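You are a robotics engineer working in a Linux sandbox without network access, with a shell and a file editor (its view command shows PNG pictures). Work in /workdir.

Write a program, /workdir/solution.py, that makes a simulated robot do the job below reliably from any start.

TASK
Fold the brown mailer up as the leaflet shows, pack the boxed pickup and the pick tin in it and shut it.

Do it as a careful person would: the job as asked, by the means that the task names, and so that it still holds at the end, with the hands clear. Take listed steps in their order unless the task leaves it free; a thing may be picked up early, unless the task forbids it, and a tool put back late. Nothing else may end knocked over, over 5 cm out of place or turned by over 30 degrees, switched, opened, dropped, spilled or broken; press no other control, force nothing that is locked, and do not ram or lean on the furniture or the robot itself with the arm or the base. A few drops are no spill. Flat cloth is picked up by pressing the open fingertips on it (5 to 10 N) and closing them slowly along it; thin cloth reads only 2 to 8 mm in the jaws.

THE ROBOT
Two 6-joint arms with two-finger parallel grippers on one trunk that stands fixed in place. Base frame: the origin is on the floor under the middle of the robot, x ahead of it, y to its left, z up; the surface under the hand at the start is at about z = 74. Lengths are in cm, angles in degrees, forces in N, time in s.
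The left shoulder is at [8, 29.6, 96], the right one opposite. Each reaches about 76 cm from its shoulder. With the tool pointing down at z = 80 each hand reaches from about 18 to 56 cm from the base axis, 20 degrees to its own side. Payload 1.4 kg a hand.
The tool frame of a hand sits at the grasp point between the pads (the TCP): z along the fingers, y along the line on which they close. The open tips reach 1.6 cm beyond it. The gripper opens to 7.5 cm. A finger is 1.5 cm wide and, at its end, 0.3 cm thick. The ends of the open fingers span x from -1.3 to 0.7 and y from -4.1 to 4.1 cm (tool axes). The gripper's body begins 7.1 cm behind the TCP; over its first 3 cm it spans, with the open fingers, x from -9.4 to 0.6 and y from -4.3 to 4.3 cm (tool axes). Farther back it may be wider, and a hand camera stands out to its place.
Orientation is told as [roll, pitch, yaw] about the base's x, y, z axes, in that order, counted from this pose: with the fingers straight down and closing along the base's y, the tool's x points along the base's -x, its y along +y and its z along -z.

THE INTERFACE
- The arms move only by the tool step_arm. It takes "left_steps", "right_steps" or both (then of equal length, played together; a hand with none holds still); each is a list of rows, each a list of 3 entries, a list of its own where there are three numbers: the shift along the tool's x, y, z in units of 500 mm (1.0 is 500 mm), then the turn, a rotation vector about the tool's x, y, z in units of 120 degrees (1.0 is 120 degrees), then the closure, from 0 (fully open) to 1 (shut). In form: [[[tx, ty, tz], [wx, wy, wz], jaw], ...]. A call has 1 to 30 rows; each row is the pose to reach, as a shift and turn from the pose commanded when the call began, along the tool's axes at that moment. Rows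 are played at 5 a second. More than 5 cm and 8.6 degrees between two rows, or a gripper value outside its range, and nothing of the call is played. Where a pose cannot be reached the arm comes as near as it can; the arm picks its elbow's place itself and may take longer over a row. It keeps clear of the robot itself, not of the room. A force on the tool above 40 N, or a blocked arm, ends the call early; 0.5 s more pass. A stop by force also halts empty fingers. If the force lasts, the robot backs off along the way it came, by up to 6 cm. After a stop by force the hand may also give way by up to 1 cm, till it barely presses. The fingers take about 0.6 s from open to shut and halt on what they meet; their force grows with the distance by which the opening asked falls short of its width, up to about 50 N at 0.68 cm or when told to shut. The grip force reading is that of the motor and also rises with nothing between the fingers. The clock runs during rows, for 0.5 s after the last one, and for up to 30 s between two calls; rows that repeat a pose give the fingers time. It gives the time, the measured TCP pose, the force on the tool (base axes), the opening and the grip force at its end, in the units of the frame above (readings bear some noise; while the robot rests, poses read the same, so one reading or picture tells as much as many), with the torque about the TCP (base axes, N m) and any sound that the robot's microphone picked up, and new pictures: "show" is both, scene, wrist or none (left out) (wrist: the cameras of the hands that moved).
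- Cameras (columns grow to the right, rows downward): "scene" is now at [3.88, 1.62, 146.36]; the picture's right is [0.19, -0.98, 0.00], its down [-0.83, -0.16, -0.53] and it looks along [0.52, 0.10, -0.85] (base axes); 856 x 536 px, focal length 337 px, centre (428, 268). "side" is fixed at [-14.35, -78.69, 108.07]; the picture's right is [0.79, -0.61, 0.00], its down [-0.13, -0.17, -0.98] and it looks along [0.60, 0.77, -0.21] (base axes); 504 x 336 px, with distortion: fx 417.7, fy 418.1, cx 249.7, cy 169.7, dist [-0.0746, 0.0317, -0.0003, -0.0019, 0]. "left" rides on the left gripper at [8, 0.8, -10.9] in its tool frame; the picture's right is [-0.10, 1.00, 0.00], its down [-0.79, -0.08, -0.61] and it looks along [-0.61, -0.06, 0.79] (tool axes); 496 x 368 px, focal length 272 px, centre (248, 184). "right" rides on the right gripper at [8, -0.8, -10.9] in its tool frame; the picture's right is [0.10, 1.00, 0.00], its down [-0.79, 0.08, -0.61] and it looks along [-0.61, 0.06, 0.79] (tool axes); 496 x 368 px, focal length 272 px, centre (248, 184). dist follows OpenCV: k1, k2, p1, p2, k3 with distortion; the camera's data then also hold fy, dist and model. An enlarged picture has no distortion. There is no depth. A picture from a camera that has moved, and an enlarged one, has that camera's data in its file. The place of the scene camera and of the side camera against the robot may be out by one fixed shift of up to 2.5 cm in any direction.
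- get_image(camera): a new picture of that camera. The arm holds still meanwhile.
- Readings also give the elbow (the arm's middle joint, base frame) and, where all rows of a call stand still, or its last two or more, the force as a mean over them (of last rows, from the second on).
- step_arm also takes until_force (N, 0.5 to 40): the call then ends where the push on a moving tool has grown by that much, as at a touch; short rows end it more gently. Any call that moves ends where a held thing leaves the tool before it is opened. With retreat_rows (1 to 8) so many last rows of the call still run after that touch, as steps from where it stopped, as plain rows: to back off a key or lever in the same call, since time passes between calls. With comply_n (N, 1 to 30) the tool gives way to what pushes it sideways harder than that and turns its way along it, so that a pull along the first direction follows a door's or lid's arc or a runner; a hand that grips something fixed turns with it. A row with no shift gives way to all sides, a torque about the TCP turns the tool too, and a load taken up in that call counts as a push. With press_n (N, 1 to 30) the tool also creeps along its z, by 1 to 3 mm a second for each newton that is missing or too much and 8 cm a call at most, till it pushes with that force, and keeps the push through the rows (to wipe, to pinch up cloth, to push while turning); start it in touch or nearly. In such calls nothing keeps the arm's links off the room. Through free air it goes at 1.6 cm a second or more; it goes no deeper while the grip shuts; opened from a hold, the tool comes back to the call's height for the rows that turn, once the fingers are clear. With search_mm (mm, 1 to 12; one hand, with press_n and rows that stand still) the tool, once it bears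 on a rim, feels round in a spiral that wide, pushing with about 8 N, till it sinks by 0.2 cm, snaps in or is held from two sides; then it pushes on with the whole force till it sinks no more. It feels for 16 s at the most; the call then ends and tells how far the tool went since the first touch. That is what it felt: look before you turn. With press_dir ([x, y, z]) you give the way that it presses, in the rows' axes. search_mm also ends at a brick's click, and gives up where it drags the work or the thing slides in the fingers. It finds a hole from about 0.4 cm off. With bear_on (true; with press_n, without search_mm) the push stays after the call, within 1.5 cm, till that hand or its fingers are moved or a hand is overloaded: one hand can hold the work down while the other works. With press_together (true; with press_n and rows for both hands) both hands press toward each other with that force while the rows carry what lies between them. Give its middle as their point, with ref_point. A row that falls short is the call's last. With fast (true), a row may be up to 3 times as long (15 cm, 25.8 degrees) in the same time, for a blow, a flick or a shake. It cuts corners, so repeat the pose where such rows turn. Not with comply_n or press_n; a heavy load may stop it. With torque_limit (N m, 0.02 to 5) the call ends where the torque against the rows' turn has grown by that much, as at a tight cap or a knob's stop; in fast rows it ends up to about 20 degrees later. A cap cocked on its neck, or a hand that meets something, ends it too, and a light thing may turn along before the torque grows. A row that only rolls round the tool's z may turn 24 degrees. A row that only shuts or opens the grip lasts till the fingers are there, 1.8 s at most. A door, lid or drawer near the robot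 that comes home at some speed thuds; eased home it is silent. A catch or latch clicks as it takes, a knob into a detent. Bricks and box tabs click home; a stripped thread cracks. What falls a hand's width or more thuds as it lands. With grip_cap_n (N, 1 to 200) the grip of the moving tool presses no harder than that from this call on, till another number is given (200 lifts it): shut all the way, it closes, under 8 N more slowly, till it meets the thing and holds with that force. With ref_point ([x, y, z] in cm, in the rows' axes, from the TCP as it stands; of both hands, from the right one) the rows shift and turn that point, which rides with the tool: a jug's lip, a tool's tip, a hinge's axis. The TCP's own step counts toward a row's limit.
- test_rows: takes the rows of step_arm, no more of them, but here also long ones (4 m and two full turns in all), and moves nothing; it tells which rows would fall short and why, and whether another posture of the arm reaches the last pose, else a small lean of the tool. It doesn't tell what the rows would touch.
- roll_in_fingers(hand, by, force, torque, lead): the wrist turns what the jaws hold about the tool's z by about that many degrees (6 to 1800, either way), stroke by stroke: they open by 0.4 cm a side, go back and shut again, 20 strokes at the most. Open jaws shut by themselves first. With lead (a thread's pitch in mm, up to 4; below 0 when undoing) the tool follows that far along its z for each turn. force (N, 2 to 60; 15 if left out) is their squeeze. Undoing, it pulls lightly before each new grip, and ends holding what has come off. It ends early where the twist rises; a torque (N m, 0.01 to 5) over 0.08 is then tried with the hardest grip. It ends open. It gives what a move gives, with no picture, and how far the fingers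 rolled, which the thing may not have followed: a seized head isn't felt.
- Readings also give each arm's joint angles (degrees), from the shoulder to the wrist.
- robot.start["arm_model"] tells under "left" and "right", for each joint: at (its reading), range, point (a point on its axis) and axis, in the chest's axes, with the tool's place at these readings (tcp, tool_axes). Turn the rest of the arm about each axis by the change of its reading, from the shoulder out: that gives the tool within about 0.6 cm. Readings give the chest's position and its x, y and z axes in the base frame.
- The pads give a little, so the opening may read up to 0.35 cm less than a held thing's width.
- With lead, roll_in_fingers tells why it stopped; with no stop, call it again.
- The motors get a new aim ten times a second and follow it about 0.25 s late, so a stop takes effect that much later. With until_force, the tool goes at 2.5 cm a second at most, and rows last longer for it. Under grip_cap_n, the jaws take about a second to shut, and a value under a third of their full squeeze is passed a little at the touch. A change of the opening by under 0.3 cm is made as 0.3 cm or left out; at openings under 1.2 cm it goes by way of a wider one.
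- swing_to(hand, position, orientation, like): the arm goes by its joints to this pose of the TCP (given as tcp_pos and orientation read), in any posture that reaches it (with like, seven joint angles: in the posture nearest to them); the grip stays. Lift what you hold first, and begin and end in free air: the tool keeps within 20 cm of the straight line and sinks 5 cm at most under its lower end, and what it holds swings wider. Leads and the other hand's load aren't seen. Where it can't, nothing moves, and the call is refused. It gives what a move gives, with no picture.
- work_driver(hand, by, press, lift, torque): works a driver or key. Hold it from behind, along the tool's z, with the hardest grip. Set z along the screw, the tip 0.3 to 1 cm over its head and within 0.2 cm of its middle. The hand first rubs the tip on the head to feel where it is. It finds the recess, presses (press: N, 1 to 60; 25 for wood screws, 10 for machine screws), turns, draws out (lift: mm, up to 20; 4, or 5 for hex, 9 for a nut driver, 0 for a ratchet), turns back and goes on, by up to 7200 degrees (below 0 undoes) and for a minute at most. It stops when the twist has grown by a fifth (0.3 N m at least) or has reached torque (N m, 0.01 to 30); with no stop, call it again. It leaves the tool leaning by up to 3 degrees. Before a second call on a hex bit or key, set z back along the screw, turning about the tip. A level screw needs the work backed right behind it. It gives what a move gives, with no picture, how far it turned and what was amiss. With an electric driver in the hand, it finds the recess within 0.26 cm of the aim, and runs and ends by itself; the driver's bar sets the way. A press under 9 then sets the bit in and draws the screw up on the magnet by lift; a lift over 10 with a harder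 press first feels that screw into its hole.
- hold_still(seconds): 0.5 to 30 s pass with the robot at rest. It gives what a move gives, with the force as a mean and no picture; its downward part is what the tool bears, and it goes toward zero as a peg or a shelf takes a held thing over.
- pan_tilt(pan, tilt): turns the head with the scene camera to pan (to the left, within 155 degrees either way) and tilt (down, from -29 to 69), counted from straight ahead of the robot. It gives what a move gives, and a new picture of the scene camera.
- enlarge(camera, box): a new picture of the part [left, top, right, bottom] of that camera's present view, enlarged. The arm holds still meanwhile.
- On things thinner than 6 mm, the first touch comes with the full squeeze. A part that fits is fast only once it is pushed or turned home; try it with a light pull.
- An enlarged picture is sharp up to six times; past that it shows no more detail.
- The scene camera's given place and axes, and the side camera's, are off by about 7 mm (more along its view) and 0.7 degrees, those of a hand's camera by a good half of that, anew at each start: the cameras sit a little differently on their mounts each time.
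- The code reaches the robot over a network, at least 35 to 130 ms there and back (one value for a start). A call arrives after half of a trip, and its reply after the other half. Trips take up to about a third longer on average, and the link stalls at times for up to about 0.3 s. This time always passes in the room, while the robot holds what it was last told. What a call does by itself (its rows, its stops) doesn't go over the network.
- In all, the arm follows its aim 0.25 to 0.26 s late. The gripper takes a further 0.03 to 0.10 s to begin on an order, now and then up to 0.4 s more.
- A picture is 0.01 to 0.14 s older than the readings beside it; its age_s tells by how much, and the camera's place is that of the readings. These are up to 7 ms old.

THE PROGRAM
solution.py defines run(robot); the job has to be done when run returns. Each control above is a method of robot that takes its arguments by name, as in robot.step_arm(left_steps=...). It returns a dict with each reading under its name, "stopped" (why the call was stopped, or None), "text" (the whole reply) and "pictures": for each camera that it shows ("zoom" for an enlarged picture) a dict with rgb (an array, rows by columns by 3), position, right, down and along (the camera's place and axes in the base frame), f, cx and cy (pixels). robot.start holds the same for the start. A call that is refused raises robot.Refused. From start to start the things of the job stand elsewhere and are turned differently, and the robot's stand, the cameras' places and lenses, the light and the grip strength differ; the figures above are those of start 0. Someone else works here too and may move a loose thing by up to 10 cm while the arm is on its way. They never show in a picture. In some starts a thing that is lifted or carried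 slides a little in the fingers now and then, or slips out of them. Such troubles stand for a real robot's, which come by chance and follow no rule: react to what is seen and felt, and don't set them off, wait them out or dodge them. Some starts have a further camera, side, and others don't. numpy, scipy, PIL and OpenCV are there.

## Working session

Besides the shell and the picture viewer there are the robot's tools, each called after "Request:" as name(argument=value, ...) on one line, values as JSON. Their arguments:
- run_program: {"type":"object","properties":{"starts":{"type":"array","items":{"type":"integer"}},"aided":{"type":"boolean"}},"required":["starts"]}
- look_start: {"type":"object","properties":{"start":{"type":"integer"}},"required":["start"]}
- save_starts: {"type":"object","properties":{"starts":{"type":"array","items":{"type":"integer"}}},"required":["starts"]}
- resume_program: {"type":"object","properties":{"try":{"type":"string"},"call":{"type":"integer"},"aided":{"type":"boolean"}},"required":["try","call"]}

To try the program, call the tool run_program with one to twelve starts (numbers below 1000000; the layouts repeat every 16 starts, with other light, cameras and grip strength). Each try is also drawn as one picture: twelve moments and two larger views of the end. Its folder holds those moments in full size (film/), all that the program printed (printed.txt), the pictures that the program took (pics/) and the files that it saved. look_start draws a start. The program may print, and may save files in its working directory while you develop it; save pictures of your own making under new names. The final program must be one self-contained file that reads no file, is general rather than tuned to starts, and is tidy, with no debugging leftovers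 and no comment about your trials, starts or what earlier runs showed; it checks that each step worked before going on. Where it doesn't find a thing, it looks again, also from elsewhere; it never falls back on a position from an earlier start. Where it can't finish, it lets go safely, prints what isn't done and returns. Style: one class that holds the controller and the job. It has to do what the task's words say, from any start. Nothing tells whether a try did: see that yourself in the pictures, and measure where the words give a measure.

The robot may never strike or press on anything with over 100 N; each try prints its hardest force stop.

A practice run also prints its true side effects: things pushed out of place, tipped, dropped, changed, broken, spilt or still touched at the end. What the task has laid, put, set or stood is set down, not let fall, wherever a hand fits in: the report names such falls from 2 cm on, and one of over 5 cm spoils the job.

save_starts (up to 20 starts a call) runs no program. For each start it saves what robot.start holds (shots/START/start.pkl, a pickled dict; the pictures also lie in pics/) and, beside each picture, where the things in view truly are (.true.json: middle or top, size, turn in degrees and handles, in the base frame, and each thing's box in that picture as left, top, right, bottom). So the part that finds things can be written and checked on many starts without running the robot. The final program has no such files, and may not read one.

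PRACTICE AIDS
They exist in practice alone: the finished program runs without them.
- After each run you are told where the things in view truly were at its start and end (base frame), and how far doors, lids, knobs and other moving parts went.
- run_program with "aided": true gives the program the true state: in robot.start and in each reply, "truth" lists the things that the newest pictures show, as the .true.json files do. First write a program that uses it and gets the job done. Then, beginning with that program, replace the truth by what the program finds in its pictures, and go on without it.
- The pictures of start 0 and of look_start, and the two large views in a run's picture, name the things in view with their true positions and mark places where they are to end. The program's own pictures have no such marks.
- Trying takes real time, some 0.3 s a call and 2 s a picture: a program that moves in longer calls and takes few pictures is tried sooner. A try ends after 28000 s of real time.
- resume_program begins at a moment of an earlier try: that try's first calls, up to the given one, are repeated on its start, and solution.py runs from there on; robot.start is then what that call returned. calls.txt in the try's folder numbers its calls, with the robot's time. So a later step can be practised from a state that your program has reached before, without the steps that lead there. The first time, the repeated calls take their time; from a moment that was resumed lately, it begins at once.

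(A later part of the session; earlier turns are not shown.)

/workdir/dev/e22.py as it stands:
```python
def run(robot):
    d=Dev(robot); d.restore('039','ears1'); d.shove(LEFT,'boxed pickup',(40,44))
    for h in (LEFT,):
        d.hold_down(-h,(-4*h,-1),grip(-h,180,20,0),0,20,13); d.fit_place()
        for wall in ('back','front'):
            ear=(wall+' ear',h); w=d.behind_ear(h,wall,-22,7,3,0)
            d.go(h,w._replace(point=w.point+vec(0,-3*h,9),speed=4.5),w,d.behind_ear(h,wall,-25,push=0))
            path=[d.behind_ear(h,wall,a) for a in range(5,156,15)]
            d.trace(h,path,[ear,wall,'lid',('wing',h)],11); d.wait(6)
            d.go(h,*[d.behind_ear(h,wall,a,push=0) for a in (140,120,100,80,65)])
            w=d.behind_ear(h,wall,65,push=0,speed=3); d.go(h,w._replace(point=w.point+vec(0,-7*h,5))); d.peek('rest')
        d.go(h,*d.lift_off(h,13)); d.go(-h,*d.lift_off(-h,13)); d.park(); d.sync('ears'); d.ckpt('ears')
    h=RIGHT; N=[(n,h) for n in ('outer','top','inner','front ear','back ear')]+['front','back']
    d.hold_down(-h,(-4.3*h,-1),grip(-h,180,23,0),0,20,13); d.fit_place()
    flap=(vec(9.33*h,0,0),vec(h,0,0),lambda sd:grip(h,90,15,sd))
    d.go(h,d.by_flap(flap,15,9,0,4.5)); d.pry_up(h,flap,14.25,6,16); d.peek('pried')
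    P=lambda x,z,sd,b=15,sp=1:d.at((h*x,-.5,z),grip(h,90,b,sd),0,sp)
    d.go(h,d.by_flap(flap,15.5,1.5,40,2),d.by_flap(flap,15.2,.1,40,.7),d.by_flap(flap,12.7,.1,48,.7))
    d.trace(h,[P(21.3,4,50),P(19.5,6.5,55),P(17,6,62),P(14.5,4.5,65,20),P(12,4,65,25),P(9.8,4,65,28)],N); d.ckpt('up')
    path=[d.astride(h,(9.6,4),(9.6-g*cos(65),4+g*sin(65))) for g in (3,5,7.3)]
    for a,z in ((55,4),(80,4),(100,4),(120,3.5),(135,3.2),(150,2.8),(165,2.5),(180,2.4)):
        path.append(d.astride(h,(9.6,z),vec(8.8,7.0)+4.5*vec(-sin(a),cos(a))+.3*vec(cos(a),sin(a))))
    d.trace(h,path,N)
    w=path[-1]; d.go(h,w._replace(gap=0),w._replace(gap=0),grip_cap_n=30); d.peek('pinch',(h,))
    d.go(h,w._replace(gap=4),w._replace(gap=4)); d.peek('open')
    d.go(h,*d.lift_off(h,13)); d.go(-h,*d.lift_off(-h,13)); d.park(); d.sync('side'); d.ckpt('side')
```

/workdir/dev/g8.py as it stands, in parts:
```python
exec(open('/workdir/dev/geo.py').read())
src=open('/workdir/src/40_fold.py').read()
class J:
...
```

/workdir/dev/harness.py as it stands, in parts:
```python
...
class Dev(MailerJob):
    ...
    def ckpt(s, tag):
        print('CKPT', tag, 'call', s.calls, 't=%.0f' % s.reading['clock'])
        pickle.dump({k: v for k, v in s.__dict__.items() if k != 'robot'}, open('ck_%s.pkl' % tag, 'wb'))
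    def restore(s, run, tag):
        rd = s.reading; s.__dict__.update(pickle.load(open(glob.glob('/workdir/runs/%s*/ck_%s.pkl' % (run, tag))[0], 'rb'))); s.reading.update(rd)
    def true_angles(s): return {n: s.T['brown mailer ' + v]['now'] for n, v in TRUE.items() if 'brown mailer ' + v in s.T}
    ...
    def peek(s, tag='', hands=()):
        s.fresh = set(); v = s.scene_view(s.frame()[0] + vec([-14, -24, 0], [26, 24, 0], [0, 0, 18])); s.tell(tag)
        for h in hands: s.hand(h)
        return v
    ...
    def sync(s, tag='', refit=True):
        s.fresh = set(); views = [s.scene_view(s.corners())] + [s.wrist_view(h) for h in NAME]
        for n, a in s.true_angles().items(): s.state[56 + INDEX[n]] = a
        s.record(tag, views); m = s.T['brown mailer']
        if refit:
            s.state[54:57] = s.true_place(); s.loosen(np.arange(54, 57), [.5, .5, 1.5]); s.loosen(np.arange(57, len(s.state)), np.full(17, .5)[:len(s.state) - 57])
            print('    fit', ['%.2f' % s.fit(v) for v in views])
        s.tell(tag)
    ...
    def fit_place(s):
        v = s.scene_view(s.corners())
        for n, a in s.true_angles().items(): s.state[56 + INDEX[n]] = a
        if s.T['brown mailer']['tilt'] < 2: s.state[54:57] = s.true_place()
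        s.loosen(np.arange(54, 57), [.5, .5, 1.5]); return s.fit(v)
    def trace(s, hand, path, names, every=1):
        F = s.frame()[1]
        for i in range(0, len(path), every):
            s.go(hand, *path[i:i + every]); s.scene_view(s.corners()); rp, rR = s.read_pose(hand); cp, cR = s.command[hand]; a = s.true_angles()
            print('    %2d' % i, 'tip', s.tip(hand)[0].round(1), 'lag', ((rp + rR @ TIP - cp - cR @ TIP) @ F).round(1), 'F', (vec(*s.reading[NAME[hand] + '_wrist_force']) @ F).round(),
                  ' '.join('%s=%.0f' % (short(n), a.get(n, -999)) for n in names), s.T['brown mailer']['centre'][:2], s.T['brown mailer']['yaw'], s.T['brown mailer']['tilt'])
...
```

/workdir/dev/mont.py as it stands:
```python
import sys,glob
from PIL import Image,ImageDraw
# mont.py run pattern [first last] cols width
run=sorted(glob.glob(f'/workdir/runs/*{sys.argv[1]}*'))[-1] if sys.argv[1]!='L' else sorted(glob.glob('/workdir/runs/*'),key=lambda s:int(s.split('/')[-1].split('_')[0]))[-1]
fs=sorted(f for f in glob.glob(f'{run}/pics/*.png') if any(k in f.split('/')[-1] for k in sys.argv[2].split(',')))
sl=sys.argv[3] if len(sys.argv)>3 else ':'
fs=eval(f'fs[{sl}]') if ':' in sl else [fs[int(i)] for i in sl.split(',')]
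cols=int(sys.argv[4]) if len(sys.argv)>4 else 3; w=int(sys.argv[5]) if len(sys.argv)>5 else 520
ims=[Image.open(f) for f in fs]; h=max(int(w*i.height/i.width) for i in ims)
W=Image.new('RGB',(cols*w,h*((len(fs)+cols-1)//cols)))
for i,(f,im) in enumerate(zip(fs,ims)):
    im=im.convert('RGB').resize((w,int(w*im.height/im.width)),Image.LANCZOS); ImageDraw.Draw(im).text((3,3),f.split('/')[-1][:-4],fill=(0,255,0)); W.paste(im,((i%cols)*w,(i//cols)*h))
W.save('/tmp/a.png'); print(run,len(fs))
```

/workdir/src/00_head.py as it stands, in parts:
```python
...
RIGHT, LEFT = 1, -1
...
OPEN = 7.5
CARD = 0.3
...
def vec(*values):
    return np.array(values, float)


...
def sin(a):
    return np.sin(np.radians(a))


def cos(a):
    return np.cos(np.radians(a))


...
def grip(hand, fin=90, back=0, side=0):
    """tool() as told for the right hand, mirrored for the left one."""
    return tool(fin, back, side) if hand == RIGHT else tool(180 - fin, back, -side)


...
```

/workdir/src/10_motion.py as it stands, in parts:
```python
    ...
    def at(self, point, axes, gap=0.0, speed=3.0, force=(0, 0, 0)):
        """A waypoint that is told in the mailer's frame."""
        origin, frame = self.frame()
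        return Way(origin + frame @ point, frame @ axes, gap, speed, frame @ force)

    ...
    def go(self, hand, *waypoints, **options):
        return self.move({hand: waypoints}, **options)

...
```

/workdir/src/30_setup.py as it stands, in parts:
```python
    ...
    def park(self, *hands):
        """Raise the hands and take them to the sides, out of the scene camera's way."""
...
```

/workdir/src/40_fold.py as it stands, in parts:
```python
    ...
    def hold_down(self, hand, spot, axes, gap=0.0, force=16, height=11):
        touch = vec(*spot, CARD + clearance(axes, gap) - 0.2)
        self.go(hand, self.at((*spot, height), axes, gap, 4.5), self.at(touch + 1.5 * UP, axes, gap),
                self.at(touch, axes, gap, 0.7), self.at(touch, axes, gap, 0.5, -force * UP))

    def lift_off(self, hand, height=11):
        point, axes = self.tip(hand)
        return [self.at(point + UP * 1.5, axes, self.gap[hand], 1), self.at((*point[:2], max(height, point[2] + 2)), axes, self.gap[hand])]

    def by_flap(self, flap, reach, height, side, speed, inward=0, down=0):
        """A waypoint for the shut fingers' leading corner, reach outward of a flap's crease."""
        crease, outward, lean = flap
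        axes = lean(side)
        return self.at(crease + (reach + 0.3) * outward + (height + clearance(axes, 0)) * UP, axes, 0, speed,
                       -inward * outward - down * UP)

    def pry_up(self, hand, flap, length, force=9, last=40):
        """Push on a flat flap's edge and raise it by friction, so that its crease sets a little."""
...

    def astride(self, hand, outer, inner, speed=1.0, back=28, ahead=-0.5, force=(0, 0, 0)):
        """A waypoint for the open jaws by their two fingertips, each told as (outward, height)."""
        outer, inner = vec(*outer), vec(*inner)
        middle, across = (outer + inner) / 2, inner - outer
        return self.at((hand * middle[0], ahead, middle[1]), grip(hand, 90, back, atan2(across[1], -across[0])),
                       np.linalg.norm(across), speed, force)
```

Request:
resume_program(try="039_start13", call=148, aided=true)

```text
start 13: the program ran to its end; ended at 378 s after 79 calls; force stops 0; side effects: none; picture: runs/040_start13/film.png
truly, at the start (base frame, cm): brown mailer middle [35.2, -3.3, 74.1], turned -79.0 degrees; boxed pickup middle [46.8, 24.4, 75.3], turned -12.0 degrees; brown mailer inside top [35.6, -3.2, 74.3], turned -79.0 degrees; pick tin middle [36.5, -35.6, 74.8], turned 139.0 degrees; brown mailer left outer wall middle [32.9, 9.3, 74.1], turned to -0.0 degrees (shut 90.0, open 0.0); brown mailer left wall top middle [32.2, 13.0, 74.1], turned to 0.0 degrees (shut 90.0, open 0.0); brown mailer left front ear middle [24.3, 6.4, 74.1], turned to -0.0 degrees (shut 90.0, open 0.0); brown mailer left inner wall middle [31.5, 16.6, 74.1], turned to 0.0 degrees (shut 90.0, open 0.0); brown mailer left back ear middle [41.9, 9.6, 74.1], turned to 0.0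 degrees (shut 90.0, open 0.0); brown mailer front wall middle [26.3, -5.0, 74.1], turned to 0.0 degrees (shut 90.0, open 0.0); brown mailer back wall middle [44.2, -1.6, 74.1], turned to -0.0 degrees (shut 90.0, open 0.0); brown mailer right wall top middle [38.3, -19.6, 74.1], turned to 0.0 degrees (shut 90.0, open 0.0); brown mailer right inner wall middle [38.9, -23.3, 74.1], turned to 0.0 degrees (shut 90.0, open 0.0); brown mailer right front ear middle [28.5, -16.3, 74.1], turned to -0.0 degrees (shut 90.0, open 0.0); brown mailer right outer wall middle [37.6, -15.9, 74.1], turned to -0.0 degrees (shut 90.0, open 0.0); brown mailer left lid wing middle [51.0, 10.6, 74.1], turned to 0.0 degrees (shut 90.0, open 0.0)
truly, at the end (base frame, cm): brown mailer middle [37.7, 0.5, 74.1], turned -86.0 degrees; boxed pickup middle [40.0, 43.9, 75.3], turned -11.0 degrees; brown mailer inside top [38.1, 0.5, 74.3], turned -86.0 degrees; pick tin middle [36.5, -35.6, 74.8], turned 139.0 degrees; brown mailer left inner wall middle [36.4, 20.8, 74.2], turned to 0.2 degrees (shut 90.0, open 0.0); brown mailer right inner wall middle [39.0, -19.8, 74.2], turned to 0.1 degrees (shut 90.0, open 0.0); brown mailer left wall top middle [36.7, 17.0, 74.2], turned to 0.2 degrees (shut 90.0, open 0.0); brown mailer right wall top middle [38.7, -16.1, 74.2], turned to -0.1 degrees (shut 90.0, open 0.0); brown mailer left outer wall middle [36.9, 13.3, 74.2], turned to 0.0 degrees (shut 90.0, open 0.0); brown mailer left lid wing middle [48.3, 11.9, 85.1], turned to -0.9 degrees (shut 90.0, open 0.0); brown mailer left front ear middle [32.7, 9.2, 78.1], turned to 90.5 degrees (shut 90.0, open 0.0); brown mailer right front ear middle [33.8, -9.0, 78.1], turned to 85.3 degrees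 (shut 90.0, open 0.0); brown mailer right outer wall middle [38.5, -12.3, 74.2], turned to 0.0 degrees (shut 90.0, open 0.0); brown mailer left back ear middle [42.2, 10.0, 78.3], turned to 85.5 degrees (shut 90.0, open 0.0); brown mailer right lid wing middle [49.1, -9.5, 85.4], turned to 13.1 degrees (shut 90.0, open 0.0); brown mailer right back ear middle [43.3, -8.3, 78.3], turned to 86.3 degrees (shut 90.0, open 0.0)
truly, parts that move: brown mailer left outer wall turns from 90 (shut) to 0 (open) degrees: -0 at the start, -0 to -0 on the way, 0 at the end; brown mailer left wall top turns from 90 (shut) to 0 (open) degrees: 0 at the start, 0 to 0.2 on the way, 0.2 at the end; brown mailer left front ear turns from 90 (shut) to 0 (open) degrees: -0 at the start, -0.2 to 153.8 on the way, 90.5 at the end; brown mailer left inner wall turns from 90 (shut) to 0 (open) degrees: 0 at the start, 0 to 0.2 on the way, 0.2 at the end; brown mailer left back ear turns from 90 (shut) to 0 (open) degrees: 0 at the start, -1.2 to 145.9 on the way, 85.5 at the end; brown mailer front wall turns from 90 (shut) to 0 (open) degrees: 0 at the start, 0 to 89 on the way, 69.6 at the end; brown mailer back wall turns from 90 (shut) to 0 (open) degrees: -0 at the start, -0 to 81 on the way, 60.6 at the end; brown mailer right wall top turns from 90 (shut) to 0 (open) degrees: 0 at the start, -0.3 to 10 on the way, -0.1 at the end
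```

```bash
cd /workdir; dev/l; python3 dev/mont.py L zoom -24::2 4 400
```

```text
== runs/040_start13
w 4.99
     0 tip [-5.8  4.8  3.4] lag [-0.2 -0.1 -0. ] F [-2. -2.  1.] Lbe=146 back=59 lid=5 Lw=-1 [37.7, 0.4] -87.0 0
rest       t=300 [37.7, 0.4, 74.1] -87.0 0 front=70 back=60 lid?=5 Rfe=91 Rbe=86 Rw?=13 Lbe=86 Lw=-1
     0 tip [-5.7 -4.6  2.8] lag [-0.1  0.3  0.2] F [1. 2. 1.] Lfe=154 front=70 lid=5 Lw=-1 [37.7, 0.4] -87.0 0
rest       t=320 [37.7, 0.4, 74.1] -87.0 0 front=70 back=60 lid?=5 Rfe=91 Rbe=86 Rw?=13 Lfe=90 Lbe=86 Lw?=-1
    fit ['0.68', '0.76', '0.70']
ears       t=327 [37.7, 0.4, 74.1] -87.0 0 front?=70 back?=60 lid?=5 Rfe=91 Rbe=86 Rw=13 Lfe=90 Lbe=86 Lw=-1
CKPT ears call 175 t=327
pried      t=344 [37.7, 0.4, 74.1] -87.0 0 front=70 back=60 lid?=5 Rfe=91 Rbe=86 Rw?=13 Lfe=90 Lbe=86 Lw?=-1
     0 tip [21.4 -0.4  3.8] lag [ 0.1  0.  -0.2] F [ 1.  2. -2.] Ro=0 Rt=-0 Ri=0 Rfe=91 Rbe=86 front=70 back=60 [37.8, 0.4] -86.0 0
     1 tip [19.5 -0.5  6.2] lag [ 0.   0.  -0.3] F [ 2.  3. -2.] Ro=0 Rt=-0 Ri=0 Rfe=91 Rbe=86 front=70 back=60 [37.8, 0.4] -86.0 0
     2 tip [17.1 -0.5  6. ] lag [ 0.1  0.  -0. ] F [ 0. -1.  1.] Ro=0 Rt=-0 Ri=0 Rfe=91 Rbe=86 front=70 back=60 [37.8, 0.4] -86.0 0
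     3 tip [14.6 -0.5  4.5] lag [ 0.1  0.  -0. ] F [-1. -1.  3.] Ro=0 Rt=-0 Ri=0 Rfe=91 Rbe=86 front=70 back=60 [37.8, 0.4] -86.0 0
     4 tip [11.9 -0.7  3.9] lag [-0.1 -0.2 -0.1] F [ 1. -2.  3.] Ro=0 Rt=-0 Ri=0 Rfe=91 Rbe=86 front=70 back=60 [37.8, 0.4] -86.0 0
     5 tip [ 9.8 -0.6  3.9] lag [ 0.  -0.1 -0.1] F [1. 0. 0.] Ro=0 Rt=-0 Ri=0 Rfe=91 Rbe=86 front=70 back=60 [37.8, 0.4] -86.0 0
CKPT up call 195 t=355
     0 tip [ 9.  -0.6  5.3] lag [ 0.  -0.1 -0. ] F [-0.  1. -2.] Ro=0 Rt=-0 Ri=0 Rfe=91 Rbe=86 front=70 back=60 [37.8, 0.4] -86.0 0
     1 tip [ 8.6 -0.6  6.2] lag [ 0.1 -0.1 -0.1] F [ 0.  2. -3.] Ro=0 Rt=-0 Ri=0 Rfe=91 Rbe=86 front=70 back=60 [37.8, 0.4] -86.0 0
     2 tip [ 8.  -0.6  7.3] lag [-0.  -0.1  0. ] F [ 1.  0. -3.] Ro=0 Rt=-0 Ri=0 Rfe=91 Rbe=86 front=70 back=60 [37.8, 0.4] -86.0 0
     3 tip [ 7.4 -0.6  6.9] lag [-0.1 -0.1  0. ] F [ 0.  2. -3.] Ro=0 Rt=-0 Ri=0 Rfe=91 Rbe=86 front=70 back=60 [37.8, 0.4] -86.0 0
     4 tip [ 7.  -0.5  6. ] lag [ 0.  -0.  -0.1] F [ 1. -0. -3.] Ro=0 Rt=-0 Ri=0 Rfe=91 Rbe=86 front=70 back=60 [37.8, 0.4] -86.0 0
     5 tip [ 6.9 -0.5  5.2] lag [-0. -0. -0.] F [ 1. -2. -1.] Ro=0 Rt=-0 Ri=0 Rfe=91 Rbe=86 front=70 back=60 [37.8, 0.4] -86.0 0
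     6 tip [ 7.1 -0.5  4.3] lag [-0.1  0.   0. ] F [0. 1. 0.] Ro=0 Rt=-0 Ri=0 Rfe=91 Rbe=86 front=70 back=60 [37.8, 0.4] -86.0 0
     7 tip [ 7.4 -0.4  3.7] lag [-0.1  0.1  0.1] F [ 2. -2.  1.] Ro=0 Rt=-0 Ri=0 Rfe=91 Rbe=86 front=70 back=60 [37.8, 0.4] -86.0 0
     8 tip [ 7.9 -0.5  3.1] lag [-0.   0.1  0.1] F [ 2. -2.  2.] Ro=0 Rt=-0 Ri=0 Rfe=91 Rbe=86 front=70 back=60 [37.8, 0.4] -86.0 0
     9 tip [ 8.5 -0.4  2.7] lag [-0.   0.1  0. ] F [ 0. -0.  1.] Ro=0 Rt=-0 Ri=0 Rfe=91 Rbe=86 front=70 back=60 [37.8, 0.4] -86.0 0
    10 tip [ 9.  -0.5  2.4] lag [-0.  0. -0.] F [0. 0. 1.] Ro=0 Rt=-0 Ri=0 Rfe=91 Rbe=86 front=70 back=60 [37.8, 0.4] -86.0 0
pinch      t=370 [37.8, 0.4, 74.1] -86.0 0 front=70 back=60 lid?=5 Rfe=85 Rbe=86 Rw=13 Lfe=90 Lbe=86 Lw?=-1
     right tip [ 9.38 -0.51  2.42] lag [ 0.33 -0.02 -0.02] rot [ 0.1 -0.8 -1.1] F [-4.1  1.3  3.7] w 0.29
open       t=371 [37.8, 0.4, 74.1] -86.0 0 front=70 back=60 lid?=5 Rfe=85 Rbe=86 Rw=13 Lfe=90 Lbe=86 Lw?=-1
    fit ['0.68', '0.67', '0.70']
side       t=378 [37.7, 0.5, 74.1] -86.0 0 front?=70 back?=61 lid?=5 Rfe=85 Rbe=86 Rw=13 Lfe=90 Lbe=86 Lw=-1
CKPT side call 227 t=378
/workdir/runs/040_start13 12
```

View /tmp/a.png

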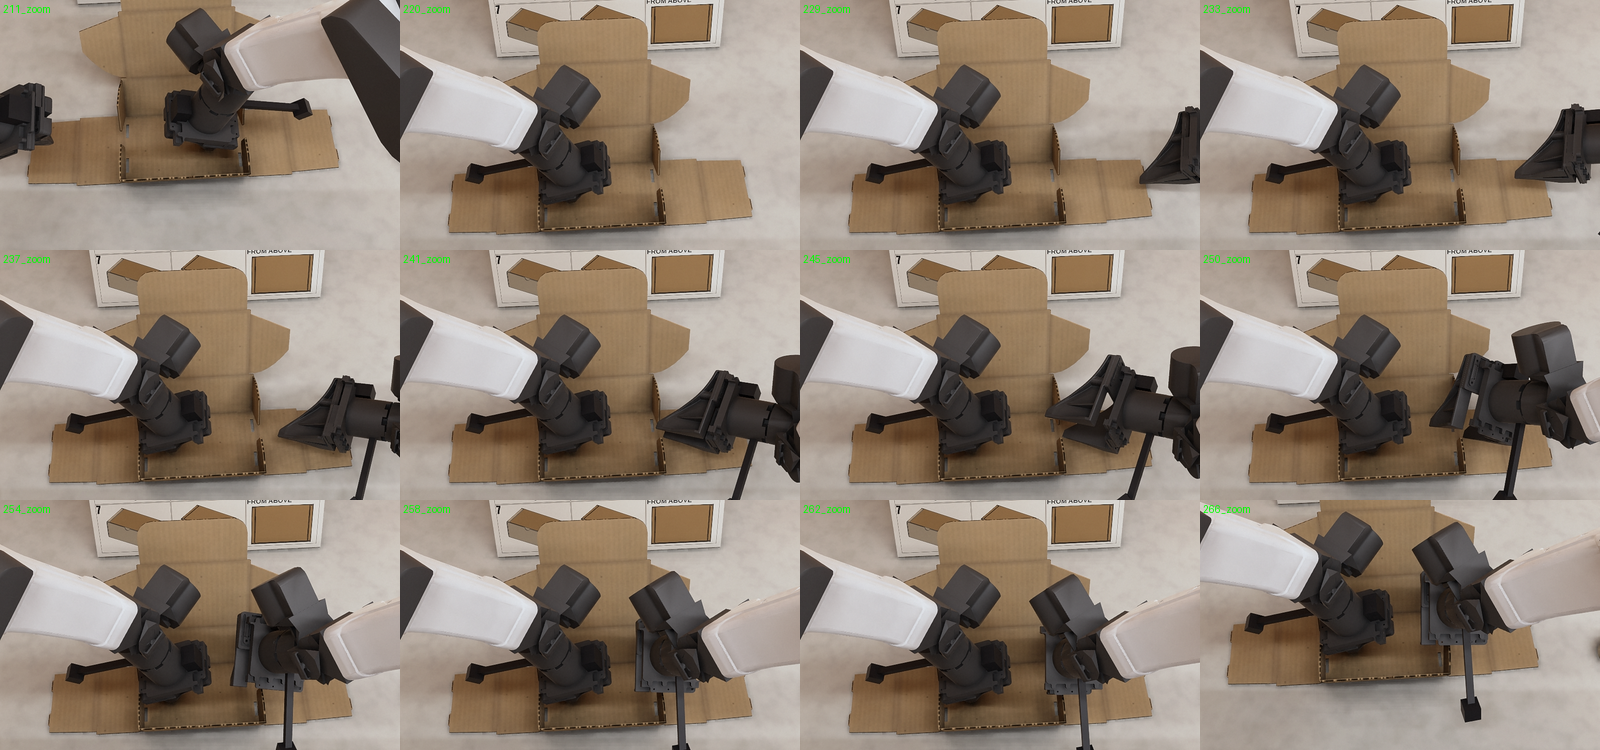

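```bash
cd /workdir
cat > dev/e23.py <<'E'
def run(robot):
    d=Dev(robot); d.restore('040','ears')
    h=RIGHT; N=[(n,h) for n in ('outer','top','inner')]
    d.hold_down(-h,(-4.3*h,-1),grip(-h,180,23,0),0,20,13); d.fit_place()
    flap=(vec(9.33*h,0,0),vec(h,0,0),lambda sd:grip(h,90,15,sd))
    d.follow=lambda hand,path:(d.peek('bite',(h,)),d.trace(hand,path[:5],N))
    for force,last in ((6,16),(4,30),(9,30)):
        d.go(h,d.by_flap(flap,15,9,0,4.5)); d.pry_up(h,flap,14.25,force,last); d.peek('pried')
        if d.true_angles()['outer',h]>3: break
E
dev/mk e23
```

```text
(no output)
```

Request:
resume_program(try="040_start13", call=175, aided=true)

```text
start 13: the program ran to its end; ended at 375 s after 47 calls; force stops 0; side effects: spares box is still touched; picture: runs/041_start13/film.png
truly, at the start (base frame, cm): brown mailer middle [35.2, -3.3, 74.1], turned -79.0 degrees; boxed pickup middle [46.8, 24.4, 75.3], turned -12.0 degrees; brown mailer inside top [35.6, -3.2, 74.3], turned -79.0 degrees; pick tin middle [36.5, -35.6, 74.8], turned 139.0 degrees; brown mailer left outer wall middle [32.9, 9.3, 74.1], turned to -0.0 degrees (shut 90.0, open 0.0); brown mailer left wall top middle [32.2, 13.0, 74.1], turned to 0.0 degrees (shut 90.0, open 0.0); brown mailer left front ear middle [24.3, 6.4, 74.1], turned to -0.0 degrees (shut 90.0, open 0.0); brown mailer left inner wall middle [31.5, 16.6, 74.1], turned to 0.0 degrees (shut 90.0, open 0.0); brown mailer left back ear middle [41.9, 9.6, 74.1], turned to 0.0 degrees (shut 90.0, open 0.0); brown mailer front wall middle [26.3, -5.0, 74.1], turned to 0.0 degrees (shut 90.0, open 0.0); brown mailer back wall middle [44.2, -1.6, 74.1], turned to -0.0 degrees (shut 90.0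, open 0.0); brown mailer right wall top middle [38.3, -19.6, 74.1], turned to 0.0 degrees (shut 90.0, open 0.0); brown mailer right inner wall middle [38.9, -23.3, 74.1], turned to 0.0 degrees (shut 90.0, open 0.0); brown mailer right front ear middle [28.5, -16.3, 74.1], turned to -0.0 degrees (shut 90.0, open 0.0); brown mailer right outer wall middle [37.6, -15.9, 74.1], turned to -0.0 degrees (shut 90.0, open 0.0); brown mailer left lid wing middle [51.0, 10.6, 74.1], turned to 0.0 degrees (shut 90.0, open 0.0)
truly, at the end (base frame, cm): brown mailer middle [37.8, 0.4, 74.1], turned -86.0 degrees; boxed pickup middle [40.0, 43.9, 75.3], turned -11.0 degrees; brown mailer inside top [38.2, 0.4, 74.3], turned -86.0 degrees; pick tin middle [36.5, -35.6, 74.8], turned 139.0 degrees; brown mailer left front ear middle [32.8, 9.1, 78.1], turned to 90.5 degrees (shut 90.0, open 0.0); brown mailer front wall middle [30.9, 0.0, 77.4], turned to 70.0 degrees (shut 90.0, open 0.0); brown mailer left back ear middle [42.3, 9.9, 78.3], turned to 85.6 degrees (shut 90.0, open 0.0); brown mailer left outer wall middle [37.0, 13.2, 74.2], turned to 0.0 degrees (shut 90.0, open 0.0); brown mailer right inner wall middle [39.0, -19.7, 75.3], turned to -0.4 degrees (shut 90.0, open 0.0); brown mailer back wall middle [45.1, 0.8, 77.2], turned to 60.2 degrees (shut 90.0, open 0.0); brown mailer left wall top middle [36.7, 16.9, 74.2], turned to 0.2 degrees (shut 90.0, open 0.0); brown mailer right wall top middle [38.8, -16.2, 74.3], turned to 16.3 degrees (shut 90.0, open 0.0); brown mailer right front ear middle [33.9, -8.8, 78.1], turned to 90.6 degrees (shut 90.0, open 0.0); brown mailer left inner wall middle [36.5, 20.7, 74.2], turned to 0.2 degrees (shut 90.0, open 0.0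); brown mailer right outer wall middle [38.5, -12.4, 74.2], turned to 0.1 degrees (shut 90.0, open 0.0); brown mailer right back ear middle [43.4, -8.4, 78.3], turned to 86.3 degrees (shut 90.0, open 0.0)
truly, parts that move: brown mailer left outer wall turns from 90 (shut) to 0 (open) degrees: -0 at the start, -0 to -0 on the way, 0 at the end; brown mailer left wall top turns from 90 (shut) to 0 (open) degrees: 0 at the start, 0 to 0.2 on the way, 0.2 at the end; brown mailer left front ear turns from 90 (shut) to 0 (open) degrees: -0 at the start, -0.2 to 153.8 on the way, 90.5 at the end; brown mailer left inner wall turns from 90 (shut) to 0 (open) degrees: 0 at the start, 0 to 0.2 on the way, 0.2 at the end; brown mailer left back ear turns from 90 (shut) to 0 (open) degrees: 0 at the start, -1.1 to 145.9 on the way, 85.6 at the end; brown mailer front wall turns from 90 (shut) to 0 (open) degrees: 0 at the start, 0 to 70.3 on the way, 70 at the end; brown mailer back wall turns from 90 (shut) to 0 (open) degrees: -0 at the start, -0 to 61.9 on the way, 60.2 at the end; brown mailer right wall top turns from 90 (shut) to 0 (open) degrees: 0 at the start, -0.2 to 40.6 on the way, 16.3 at the end
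```

```bash
cd /workdir; dev/l
```

```text
== runs/041_start13
bite       t=338 [37.7, 0.4, 74.1] -87.0 0 front=70 back=60 lid?=5 Rfe=91 Rbe=86 Rw?=13 Lfe=90 Lbe=86 Lw?=-1
     right tip [24.08 -0.56  0.08] lag [ 2.53 -0.67  0.17] rot [-1.5 -7.   1.1] F [ 6.9 -3.1  6.4] w 0.0
     0 tip [23.4 -0.5  1.2] lag [ 1.8 -1.  -0.1] F [ 5.  2. -1.] Ro=1 Rt=3 Ri=3 [37.7, 0.4] -87.0 0
     1 tip [23.3 -0.4  2. ] lag [ 1.8 -0.9 -0.2] F [ 4. -2. -2.] Ro=2 Rt=6 Ri=5 [37.7, 0.4] -87.0 0
     2 tip [23.1 -0.4  3. ] lag [ 1.8 -0.8 -0.1] F [ 5. -1. -2.] Ro=5 Rt=7 Ri=7 [37.7, 0.4] -87.0 0
     3 tip [22.8 -0.3  3.9] lag [ 1.6 -0.7 -0.1] F [ 5. -1. -0.] Ro=6 Rt=10 Ri=10 [37.7, 0.4] -87.0 0
     4 tip [22.7 -0.3  3.9] lag [ 1.6 -0.7 -0.1] F [ 4. -1. -2.] Ro=6 Rt=10 Ri=10 [37.7, 0.4] -87.0 0
pried      t=346 [37.7, 0.4, 74.1] -87.0 0 front=70 back=60 lid?=5 Rfe=91 Rbe=86 Rw?=13 Lfe=90 Lbe=86 Lw?=-1
bite       t=351 [37.7, 0.4, 74.1] -87.0 0 front=70 back=60 lid?=5 Rfe=91 Rbe=86 Rw?=13 Lfe=90 Lbe=86 Lw?=-1
     right tip [23.87 -0.56  0.11] lag [ 1.69 -0.56  0.21] rot [-1.  -4.8  0.8] F [4.2 1.5 6.4] w 0.0
     0 tip [23.4 -0.5  1.9] lag [ 1.3 -0.8 -0.2] F [ 4. -1. -1.] Ro=4 Rt=4 Ri=4 [37.7, 0.4] -87.0 0
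     1 tip [23.  -0.3  3.6] lag [ 1.2 -0.7 -0.2] F [ 4. -1. -2.] Ro=8 Rt=7 Ri=7 [37.7, 0.4] -87.0 0
     2 tip [21.4  0.4  5.5] lag [ 0.2  0.1 -0.1] F [ 0.  1. -2.] Ro=0 Rt=-0 Ri=0 [37.7, 0.4] -87.0 0
     3 tip [20.5  0.2  7. ] lag [-0.  -0.1 -0.1] F [ 1.  0. -1.] Ro=0 Rt=-0 Ri=0 [37.7, 0.4] -87.0 0
     4 tip [20.5  0.2  7.1] lag [-0.  -0.  -0.1] F [-1. -0. -2.] Ro=0 Rt=-0 Ri=0 [37.7, 0.4] -87.0 0
pried      t=360 [37.7, 0.4, 74.1] -87.0 0 front=70 back=60 lid?=5 Rfe=91 Rbe=86 Rw?=13 Lfe=90 Lbe=86 Lw?=-1
bite       t=365 [37.7, 0.4, 74.1] -87.0 0 front=70 back=60 lid?=5 Rfe=91 Rbe=86 Rw?=13 Lfe=90 Lbe=86 Lw?=-1
     right tip [23.45 -0.66  0.07] lag [ 2.86 -0.91  0.09] rot [-1.8 -7.7  1.1] F [ 9.1 -4.9  8.7] w 0.0
     0 tip [23.2 -0.6  1.9] lag [ 2.6 -1.2 -0.2] F [ 7. -2. -1.] Ro=-0 Rt=7 Ri=7 [37.7, 0.4] -87.0 0
     1 tip [22.6 -0.6  3.6] lag [ 2.4 -1.  -0.2] F [ 7. -2.  0.] Ro=1 Rt=14 Ri=14 [37.7, 0.4] -87.0 0
     2 tip [21.4 -0.5  5.3] lag [ 1.7 -0.9 -0.2] F [ 4. -3. -0.] Ro=1 Rt=30 Ri=15 [37.8, 0.4] -87.0 0
     3 tip [20.1 -0.3  6.8] lag [ 1.  -0.7 -0.2] F [ 3. -1. -1.] Ro=4 Rt=40 Ri=15 [37.8, 0.4] -87.0 0
     4 tip [20.1 -0.3  6.8] lag [ 1.  -0.7 -0.2] F [ 2. -1. -0.] Ro=4 Rt=41 Ri=15 [37.8, 0.4] -87.0 0
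pried      t=375 [37.8, 0.4, 74.1] -86.0 0 front=70 back=60 lid?=5 Rfe=91 Rbe=86 Rw?=13 Rt=16 Lfe=90 Lbe=86 Lw?=-1
```

```bash
cd /workdir; python3 - <<'E'
s=open('dev/e22.py').read()
s="def run(robot):\n    d=Dev(robot); d.restore('040','ears')\n"+s[s.index("    h=RIGHT; N="):]
s=s.replace("vec(9.33*h,0,0)","vec(16.3*h,0,0)").replace("d.by_flap(flap,15,9,0,4.5)); d.pry_up(h,flap,14.25,6,16)","d.by_flap(flap,8,9,0,4.5)); d.pry_up(h,flap,7.28,9,52)")
s=s.replace("flap,15.5,","flap,8.5,").replace("flap,15.2,","flap,8.2,").replace("flap,12.7,","flap,5.5,")
open('dev/e23.py','w').write(s)
E
dev/mk e23
```

```text
(no output)
```

Request:
resume_program(try="040_start13", call=175, aided=true)

```text
start 13: the program ran to its end; ended at 364 s after 32 calls; force stops 1, the hardest at 49 N; side effects: spares box is still touched; spares box right inner is still touched; picture: runs/042_start13/film.png
truly, at the start (base frame, cm): brown mailer middle [35.2, -3.3, 74.1], turned -79.0 degrees; boxed pickup middle [46.8, 24.4, 75.3], turned -12.0 degrees; brown mailer inside top [35.6, -3.2, 74.3], turned -79.0 degrees; pick tin middle [36.5, -35.6, 74.8], turned 139.0 degrees; brown mailer left outer wall middle [32.9, 9.3, 74.1], turned to -0.0 degrees (shut 90.0, open 0.0); brown mailer left wall top middle [32.2, 13.0, 74.1], turned to 0.0 degrees (shut 90.0, open 0.0); brown mailer left front ear middle [24.3, 6.4, 74.1], turned to -0.0 degrees (shut 90.0, open 0.0); brown mailer left inner wall middle [31.5, 16.6, 74.1], turned to 0.0 degrees (shut 90.0, open 0.0); brown mailer left back ear middle [41.9, 9.6, 74.1], turned to 0.0 degrees (shut 90.0, open 0.0); brown mailer front wall middle [26.3, -5.0, 74.1], turned to 0.0 degrees (shut 90.0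, open 0.0); brown mailer back wall middle [44.2, -1.6, 74.1], turned to -0.0 degrees (shut 90.0, open 0.0); brown mailer right wall top middle [38.3, -19.6, 74.1], turned to 0.0 degrees (shut 90.0, open 0.0); brown mailer right inner wall middle [38.9, -23.3, 74.1], turned to 0.0 degrees (shut 90.0, open 0.0); brown mailer right front ear middle [28.5, -16.3, 74.1], turned to -0.0 degrees (shut 90.0, open 0.0); brown mailer right outer wall middle [37.6, -15.9, 74.1], turned to -0.0 degrees (shut 90.0, open 0.0); brown mailer left lid wing middle [51.0, 10.6, 74.1], turned to 0.0 degrees (shut 90.0, open 0.0)
truly, at the end (base frame, cm): brown mailer middle [37.9, 0.5, 74.1], turned -86.0 degrees; boxed pickup middle [40.0, 43.9, 75.3], turned -11.0 degrees; brown mailer inside top [38.3, 0.5, 74.3], turned -86.0 degrees; pick tin middle [36.5, -35.6, 74.8], turned 139.0 degrees; brown mailer right wall top middle [38.4, -6.9, 81.1], turned to 21.5 degrees (shut 90.0, open 0.0); brown mailer right inner wall middle [38.2, -3.8, 83.1], turned to 25.7 degrees (shut 90.0, open 0.0); brown mailer right outer wall middle [38.5, -8.0, 77.5], turned to 103.8 degrees (shut 90.0, open 0.0); brown mailer left front ear middle [32.5, 9.1, 78.2], turned to 90.5 degrees (shut 90.0, open 0.0); brown mailer right front ear middle [33.0, -7.1, 77.9], turned to 132.8 degrees (shut 90.0, open 0.0); brown mailer left back ear middle [42.3, 10.0, 78.3], turned to 85.5 degrees (shut 90.0, open 0.0); brown mailer left outer wall middle [37.0, 13.3, 74.2], turned to 0.0 degrees (shut 90.0, open 0.0); brown mailer right back ear middle [43.9, -6.6, 78.1], turned to 124.6 degrees (shut 90.0, open 0.0); brown mailer front wall middle [30.8, 0.0, 77.2], turned to 64.7 degrees (shut 90.0, open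 0.0); brown mailer back wall middle [45.2, 1.0, 77.2], turned to 60.1 degrees (shut 90.0, open 0.0); brown mailer left wall top middle [36.7, 17.1, 74.2], turned to 0.2 degrees (shut 90.0, open 0.0); brown mailer right lid wing middle [49.5, -9.4, 85.3], turned to 13.1 degrees (shut 90.0, open 0.0)
truly, parts that move: brown mailer left outer wall turns from 90 (shut) to 0 (open) degrees: -0 at the start, -0 to 0.1 on the way, 0 at the end; brown mailer left wall top turns from 90 (shut) to 0 (open) degrees: 0 at the start, 0 to 0.2 on the way, 0.2 at the end; brown mailer left front ear turns from 90 (shut) to 0 (open) degrees: -0 at the start, -0 to 90.5 on the way, 90.5 at the end; brown mailer left inner wall turns from 90 (shut) to 0 (open) degrees: 0 at the start, 0 to 0.2 on the way, 0.2 at the end; brown mailer left back ear turns from 90 (shut) to 0 (open) degrees: 0 at the start, 0 to 85.6 on the way, 85.5 at the end; brown mailer front wall turns from 90 (shut) to 0 (open) degrees: 0 at the start, 0 to 70 on the way, 64.7 at the end; brown mailer back wall turns from 90 (shut) to 0 (open) degrees: -0 at the start, -0 to 61 on the way, 60.1 at the end; brown mailer right wall top turns from 90 (shut) to 0 (open) degrees: 0 at the start, -0.5 to 21.5 on the way, 21.5 at the end
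```

```bash
cd /workdir; dev/l; python3 dev/mont.py L zoom -20::2 4 400
```

```text
== runs/042_start13
pried      t=345 [37.7, 0.4, 74.1] -87.0 0 front=70 back=60 lid?=5 Rfe=91 Rbe=86 Rw?=13 Ri=14 Lfe=90 Lbe=86 Lw?=-1
     0 tip [21.5 -0.3  3.6] lag [ 0.2  0.2 -0.4] F [ 1.  1. -2.] Ro=9 Rt=4 Ri=20 Rfe=91 Rbe=86 front=70 back=60 [37.7, 0.4] -87.0 0
     1 tip [19.8 -0.4  6. ] lag [ 0.3  0.1 -0.5] F [ 3.  3. -2.] Ro=15 Rt=9 Ri=28 Rfe=91 Rbe=86 front=70 back=60 [37.7, 0.4] -87.0 0
     2 tip [17.3 -0.4  5.6] lag [ 0.3  0.1 -0.4] F [2. 0. 1.] Ro=27 Rt=8 Ri=25 Rfe=91 Rbe=86 front=70 back=60 [37.7, 0.4] -87.0 0
     3 tip [14.5 -0.5  4.7] lag [ 0.  -0.   0.2] F [ 2. -1.  0.] Ro=43 Rt=-0 Ri=15 Rfe=91 Rbe=86 front=70 back=60 [37.7, 0.4] -87.0 0
     4 tip [12.2 -0.4  3.8] lag [ 0.2  0.1 -0.2] F [ 2. -0. -0.] Ro=55 Rt=-0 Ri=15 Rfe=91 Rbe=86 front=70 back=60 [37.7, 0.4] -87.0 0
     5 tip [10.1 -0.4  3.8] lag [ 0.3  0.1 -0.2] F [3. 0. 2.] Ro=83 Rt=-0 Ri=15 Rfe=91 Rbe=86 front=70 back=60 [37.7, 0.4] -87.0 0
CKPT up call 195 t=356
     0 tip [ 9.3 -0.2  5.2] lag [ 0.4  0.3 -0.1] F [ 4.  2. -2.] Ro=98 Rt=-0 Ri=15 Rfe=119 Rbe=107 front=69 back=61 [37.7, 0.4] -87.0 0
     1 tip [ 8.9 -0.3  6. ] lag [ 0.4  0.2 -0.3] F [ 2.  2. -3.] Ro=101 Rt=4 Ri=15 Rfe=125 Rbe=113 front=68 back=60 [37.7, 0.4] -87.0 0
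     2 tip [ 8.1 -0.5  7.2] lag [ 0.1  0.  -0.1] F [ 1. -1. -2.] Ro=98 Rt=6 Ri=20 Rfe=115 Rbe=107 front=68 back=61 [37.7, 0.4] -87.0 0
     3 tip [ 7.5 -0.4  7. ] lag [0.  0.1 0. ] F [ 2. -1.  1.] Ro=100 Rt=12 Ri=30 Rfe=120 Rbe=110 front=67 back=61 [37.7, 0.4] -87.0 0
     4 tip [ 6.8 -0.3  7. ] lag [-0.2  0.2  1. ] F [22. -8. 19.] Ro=103 Rt=18 Ri=30 Rfe=132 Rbe=122 front=66 back=60 [37.8, 0.5] -86.0 0
STOP 206 stopped in row 3 (right hand): the force on the tool passed its limit at 49 N (the readings are from after the stop); the commanded pose is now the measured one
abort      t=364 [37.9, 0.5, 74.1] -86.0 0 front=65 back=60 lid?=5 Rfe=133 Rbe=125 Rw=13 Ro=104 Rt=22 Ri=26 Lfe=90 Lbe=86 Lw?=-1
     right tip [ 6.55 -0.17  7.4 ] lag [-0.46  0.35  1.36] rot [0.6 1.  1. ] F [ 5.5 -4.8  4.9] w 6.3
     left tip [-4.63 -1.18  0.42] lag [1.61 1.29 1.49] rot [ 1.6 -5.1 -0.8] F [-3.1  1.9  6.3] w 0.0
/workdir/runs/042_start13 7
```

View /tmp/a.png

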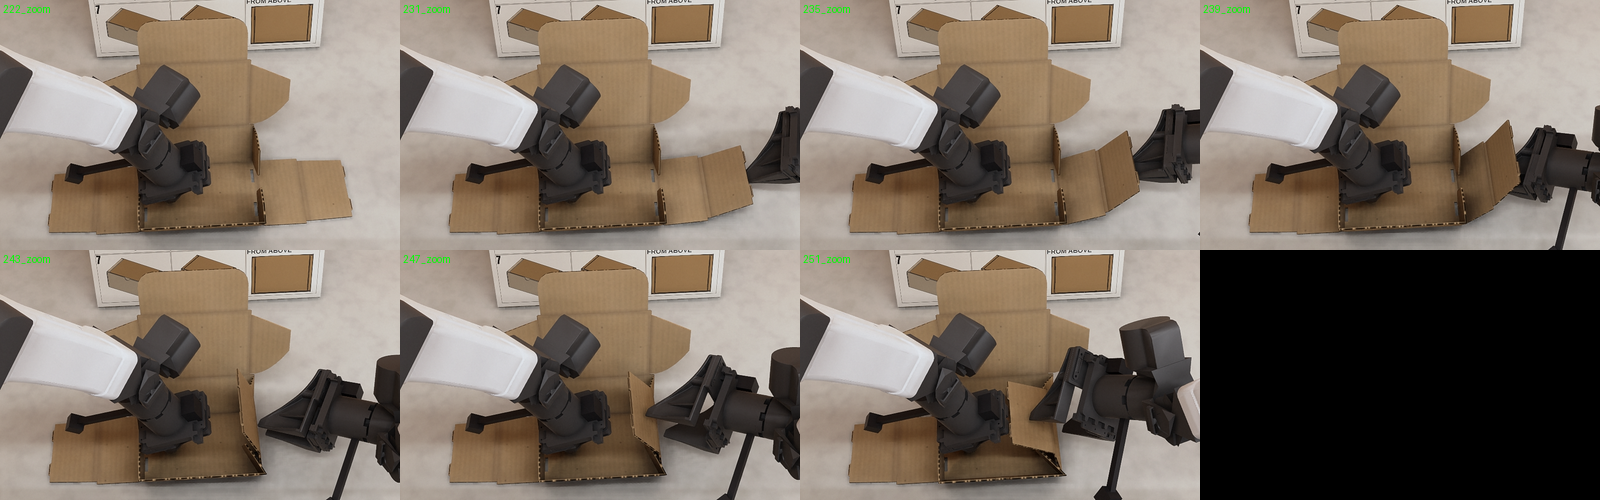

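```bash
cd /workdir
python3 - <<'E'
s=open('src/40_fold.py').read(); s=s[:s.index("    def astride")]
s+='''    def rolling(self, hand, outer, fold, lean, gap, speed=1.0):
        """A waypoint with the inner fingertip on a side's inner wall, when the outer wall stands
        at outer and the inner wall is folded by fold. With no gap given, the other fingertip
        is on the upright outer wall."""
        def toward(angle):
            return vec(cos(angle), sin(angle))

        inner = (vec(9.33, CARD / 2) + 6.9 * toward(outer) + 0.69 * toward(outer + fold / 2)
                 + 4.7 * toward(outer + fold) + 0.25 * toward(outer + fold - 90))
        gap = min(OPEN, (9.55 - inner[0]) / cos(lean)) if gap is None else gap
        middle = inner + gap / 2 * toward(-lean)
        return self.at((hand * middle[0], -0.5, middle[1]), grip(hand, 90, np.interp(outer, (15, 75), (15, 28)), lean), gap, speed)
'''
open('src/40_fold.py','w').write(s)
E
cat > dev/e23.py <<'E'
def run(robot):
    d=Dev(robot); d.restore('040','ears')
    for h in (RIGHT,LEFT):
        N=[(n,h) for n in ('outer','top','inner','front ear','back ear')]+['front','back']
        d.hold_down(-h,(-4.3*h,0),grip(-h,90,30,12),0,20,13); d.fit_place()
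        flap=(vec(16.3*h,0,0),vec(h,0,0),lambda sd:grip(h,90,15,sd))
        d.go(h,d.by_flap(flap,8,9,0,4.5)); d.pry_up(h,flap,7.28,9,52); d.peek('pried')
        d.go(h,d.by_flap(flap,8.5,1.5,40,2),d.by_flap(flap,8.2,.1,40,.7),d.by_flap(flap,5.5,.1,48,.7))
        path=[d.rolling(h,*p) for p in ((6,25,52,0),(15,37,55,0),(30,42,60,2),(45,48,62,5),(60,55,62,7.5),(75,62,58,7.5),(88,70,50,7.5),(90,90,35,None),(90,105,26,None),(90,120,18,None),(90,135,10,None),(90,150,4,None),(90,165,0,None),(90,180,0,None))]
        d.trace(h,path,N,1 if h==RIGHT else 7)
        w=path[-1]; d.go(h,w._replace(gap=0),w._replace(gap=0),grip_cap_n=30); d.peek('pinch',(h,))
        d.go(h,w._replace(gap=3),w._replace(gap=3)); d.peek('open')
        d.go(h,*d.lift_off(h,13)); d.go(-h,*d.lift_off(-h,13)); d.park(); d.sync('side'); d.ckpt('side%d'%h)
E
dev/mk e23
```

```text
(no output)
```

Request:
resume_program(try="040_start13", call=175, aided=true)

```text
start 13: the program ran to its end; ended at 365 s after 32 calls; force stops 1, the hardest at 49 N; side effects: spares box is still touched; spares box right side is still touched; spares box right inner is still touched; picture: runs/043_start13/film.png
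truly, at the start (base frame, cm): brown mailer middle [35.2, -3.3, 74.1], turned -79.0 degrees; boxed pickup middle [46.8, 24.4, 75.3], turned -12.0 degrees; brown mailer inside top [35.6, -3.2, 74.3], turned -79.0 degrees; pick tin middle [36.5, -35.6, 74.8], turned 139.0 degrees; brown mailer left outer wall middle [32.9, 9.3, 74.1], turned to -0.0 degrees (shut 90.0, open 0.0); brown mailer left wall top middle [32.2, 13.0, 74.1], turned to 0.0 degrees (shut 90.0, open 0.0); brown mailer left front ear middle [24.3, 6.4, 74.1], turned to -0.0 degrees (shut 90.0, open 0.0); brown mailer left inner wall middle [31.5, 16.6, 74.1], turned to 0.0 degrees (shut 90.0, open 0.0); brown mailer left back ear middle [41.9, 9.6, 74.1], turned to 0.0 degrees (shut 90.0, open 0.0); brown mailer front wall middle [26.3, -5.0, 74.1], turned to 0.0 degrees (shut 90.0, open 0.0); brown mailer back wall middle [44.2, -1.6, 74.1], turned to -0.0 degrees (shut 90.0, open 0.0); brown mailer right wall top middle [38.3, -19.6, 74.1], turned to 0.0 degrees (shut 90.0, open 0.0); brown mailer right inner wall middle [38.9, -23.3, 74.1], turned to 0.0 degrees (shut 90.0, open 0.0); brown mailer right front ear middle [28.5, -16.3, 74.1], turned to -0.0 degrees (shut 90.0, open 0.0); brown mailer right outer wall middle [37.6, -15.9, 74.1], turned to -0.0 degrees (shut 90.0, open 0.0); brown mailer left lid wing middle [51.0, 10.6, 74.1], turned to 0.0 degrees (shut 90.0, open 0.0)
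truly, at the end (base frame, cm): brown mailer middle [38.0, 0.8, 74.1], turned -86.0 degrees; boxed pickup middle [40.0, 43.9, 75.3], turned -11.0 degrees; brown mailer inside top [38.4, 0.8, 74.3], turned -86.0 degrees; pick tin middle [36.5, -35.6, 74.8], turned 139.0 degrees; brown mailer right wall top middle [38.5, -7.1, 81.2], turned to 20.0 degrees (shut 90.0, open 0.0); brown mailer right inner wall middle [38.3, -3.9, 80.0], turned to 86.1 degrees (shut 90.0, open 0.0); brown mailer right outer wall middle [38.6, -7.9, 77.6], turned to 100.8 degrees (shut 90.0, open 0.0); brown mailer right front ear middle [33.5, -7.3, 78.1], turned to 119.4 degrees (shut 90.0, open 0.0); brown mailer left front ear middle [32.7, 9.4, 78.2], turned to 90.4 degrees (shut 90.0, open 0.0); brown mailer right back ear middle [43.8, -6.9, 78.2], turned to 111.9 degrees (shut 90.0, open 0.0); brown mailer front wall middle [31.0, 0.3, 77.3], turned to 65.8 degrees (shut 90.0, open 0.0); brown mailer left back ear middle [42.4, 10.3, 78.3], turned to 85.5 degrees (shut 90.0, open 0.0); brown mailer left outer wall middle [37.1, 13.5, 74.2], turned to 0.6 degrees (shut 90.0, open 0.0); brown mailer back wall middle [45.3, 1.3, 77.2], turned to 60.5 degrees (shut 90.0, open 0.0); brown mailer left wall top middle [36.9, 17.3, 74.2], turned to 0.2 degrees (shut 90.0, open 0.0); brown mailer right lid wing middle [49.5, -9.2, 85.4], turned to 13.0 degrees (shut 90.0, open 0.0)
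truly, parts that move: brown mailer left outer wall turns from 90 (shut) to 0 (open) degrees: -0 at the start, -0 to 0.6 on the way, 0.6 at the end; brown mailer left wall top turns from 90 (shut) to 0 (open) degrees: 0 at the start, 0 to 0.2 on the way, 0.2 at the end; brown mailer left front ear turns from 90 (shut) to 0 (open) degrees: -0 at the start, -0 to 90.5 on the way, 90.4 at the end; brown mailer left inner wall turns from 90 (shut) to 0 (open) degrees: 0 at the start, 0 to 0.2 on the way, 0.2 at the end; brown mailer left back ear turns from 90 (shut) to 0 (open) degrees: 0 at the start, 0 to 85.6 on the way, 85.5 at the end; brown mailer front wall turns from 90 (shut) to 0 (open) degrees: 0 at the start, 0 to 70 on the way, 65.8 at the end; brown mailer back wall turns from 90 (shut) to 0 (open) degrees: -0 at the start, -0 to 61.2 on the way, 60.5 at the end; brown mailer right wall top turns from 90 (shut) to 0 (open) degrees: 0 at the start, -0.4 to 53.9 on the way, 20 at the end
```

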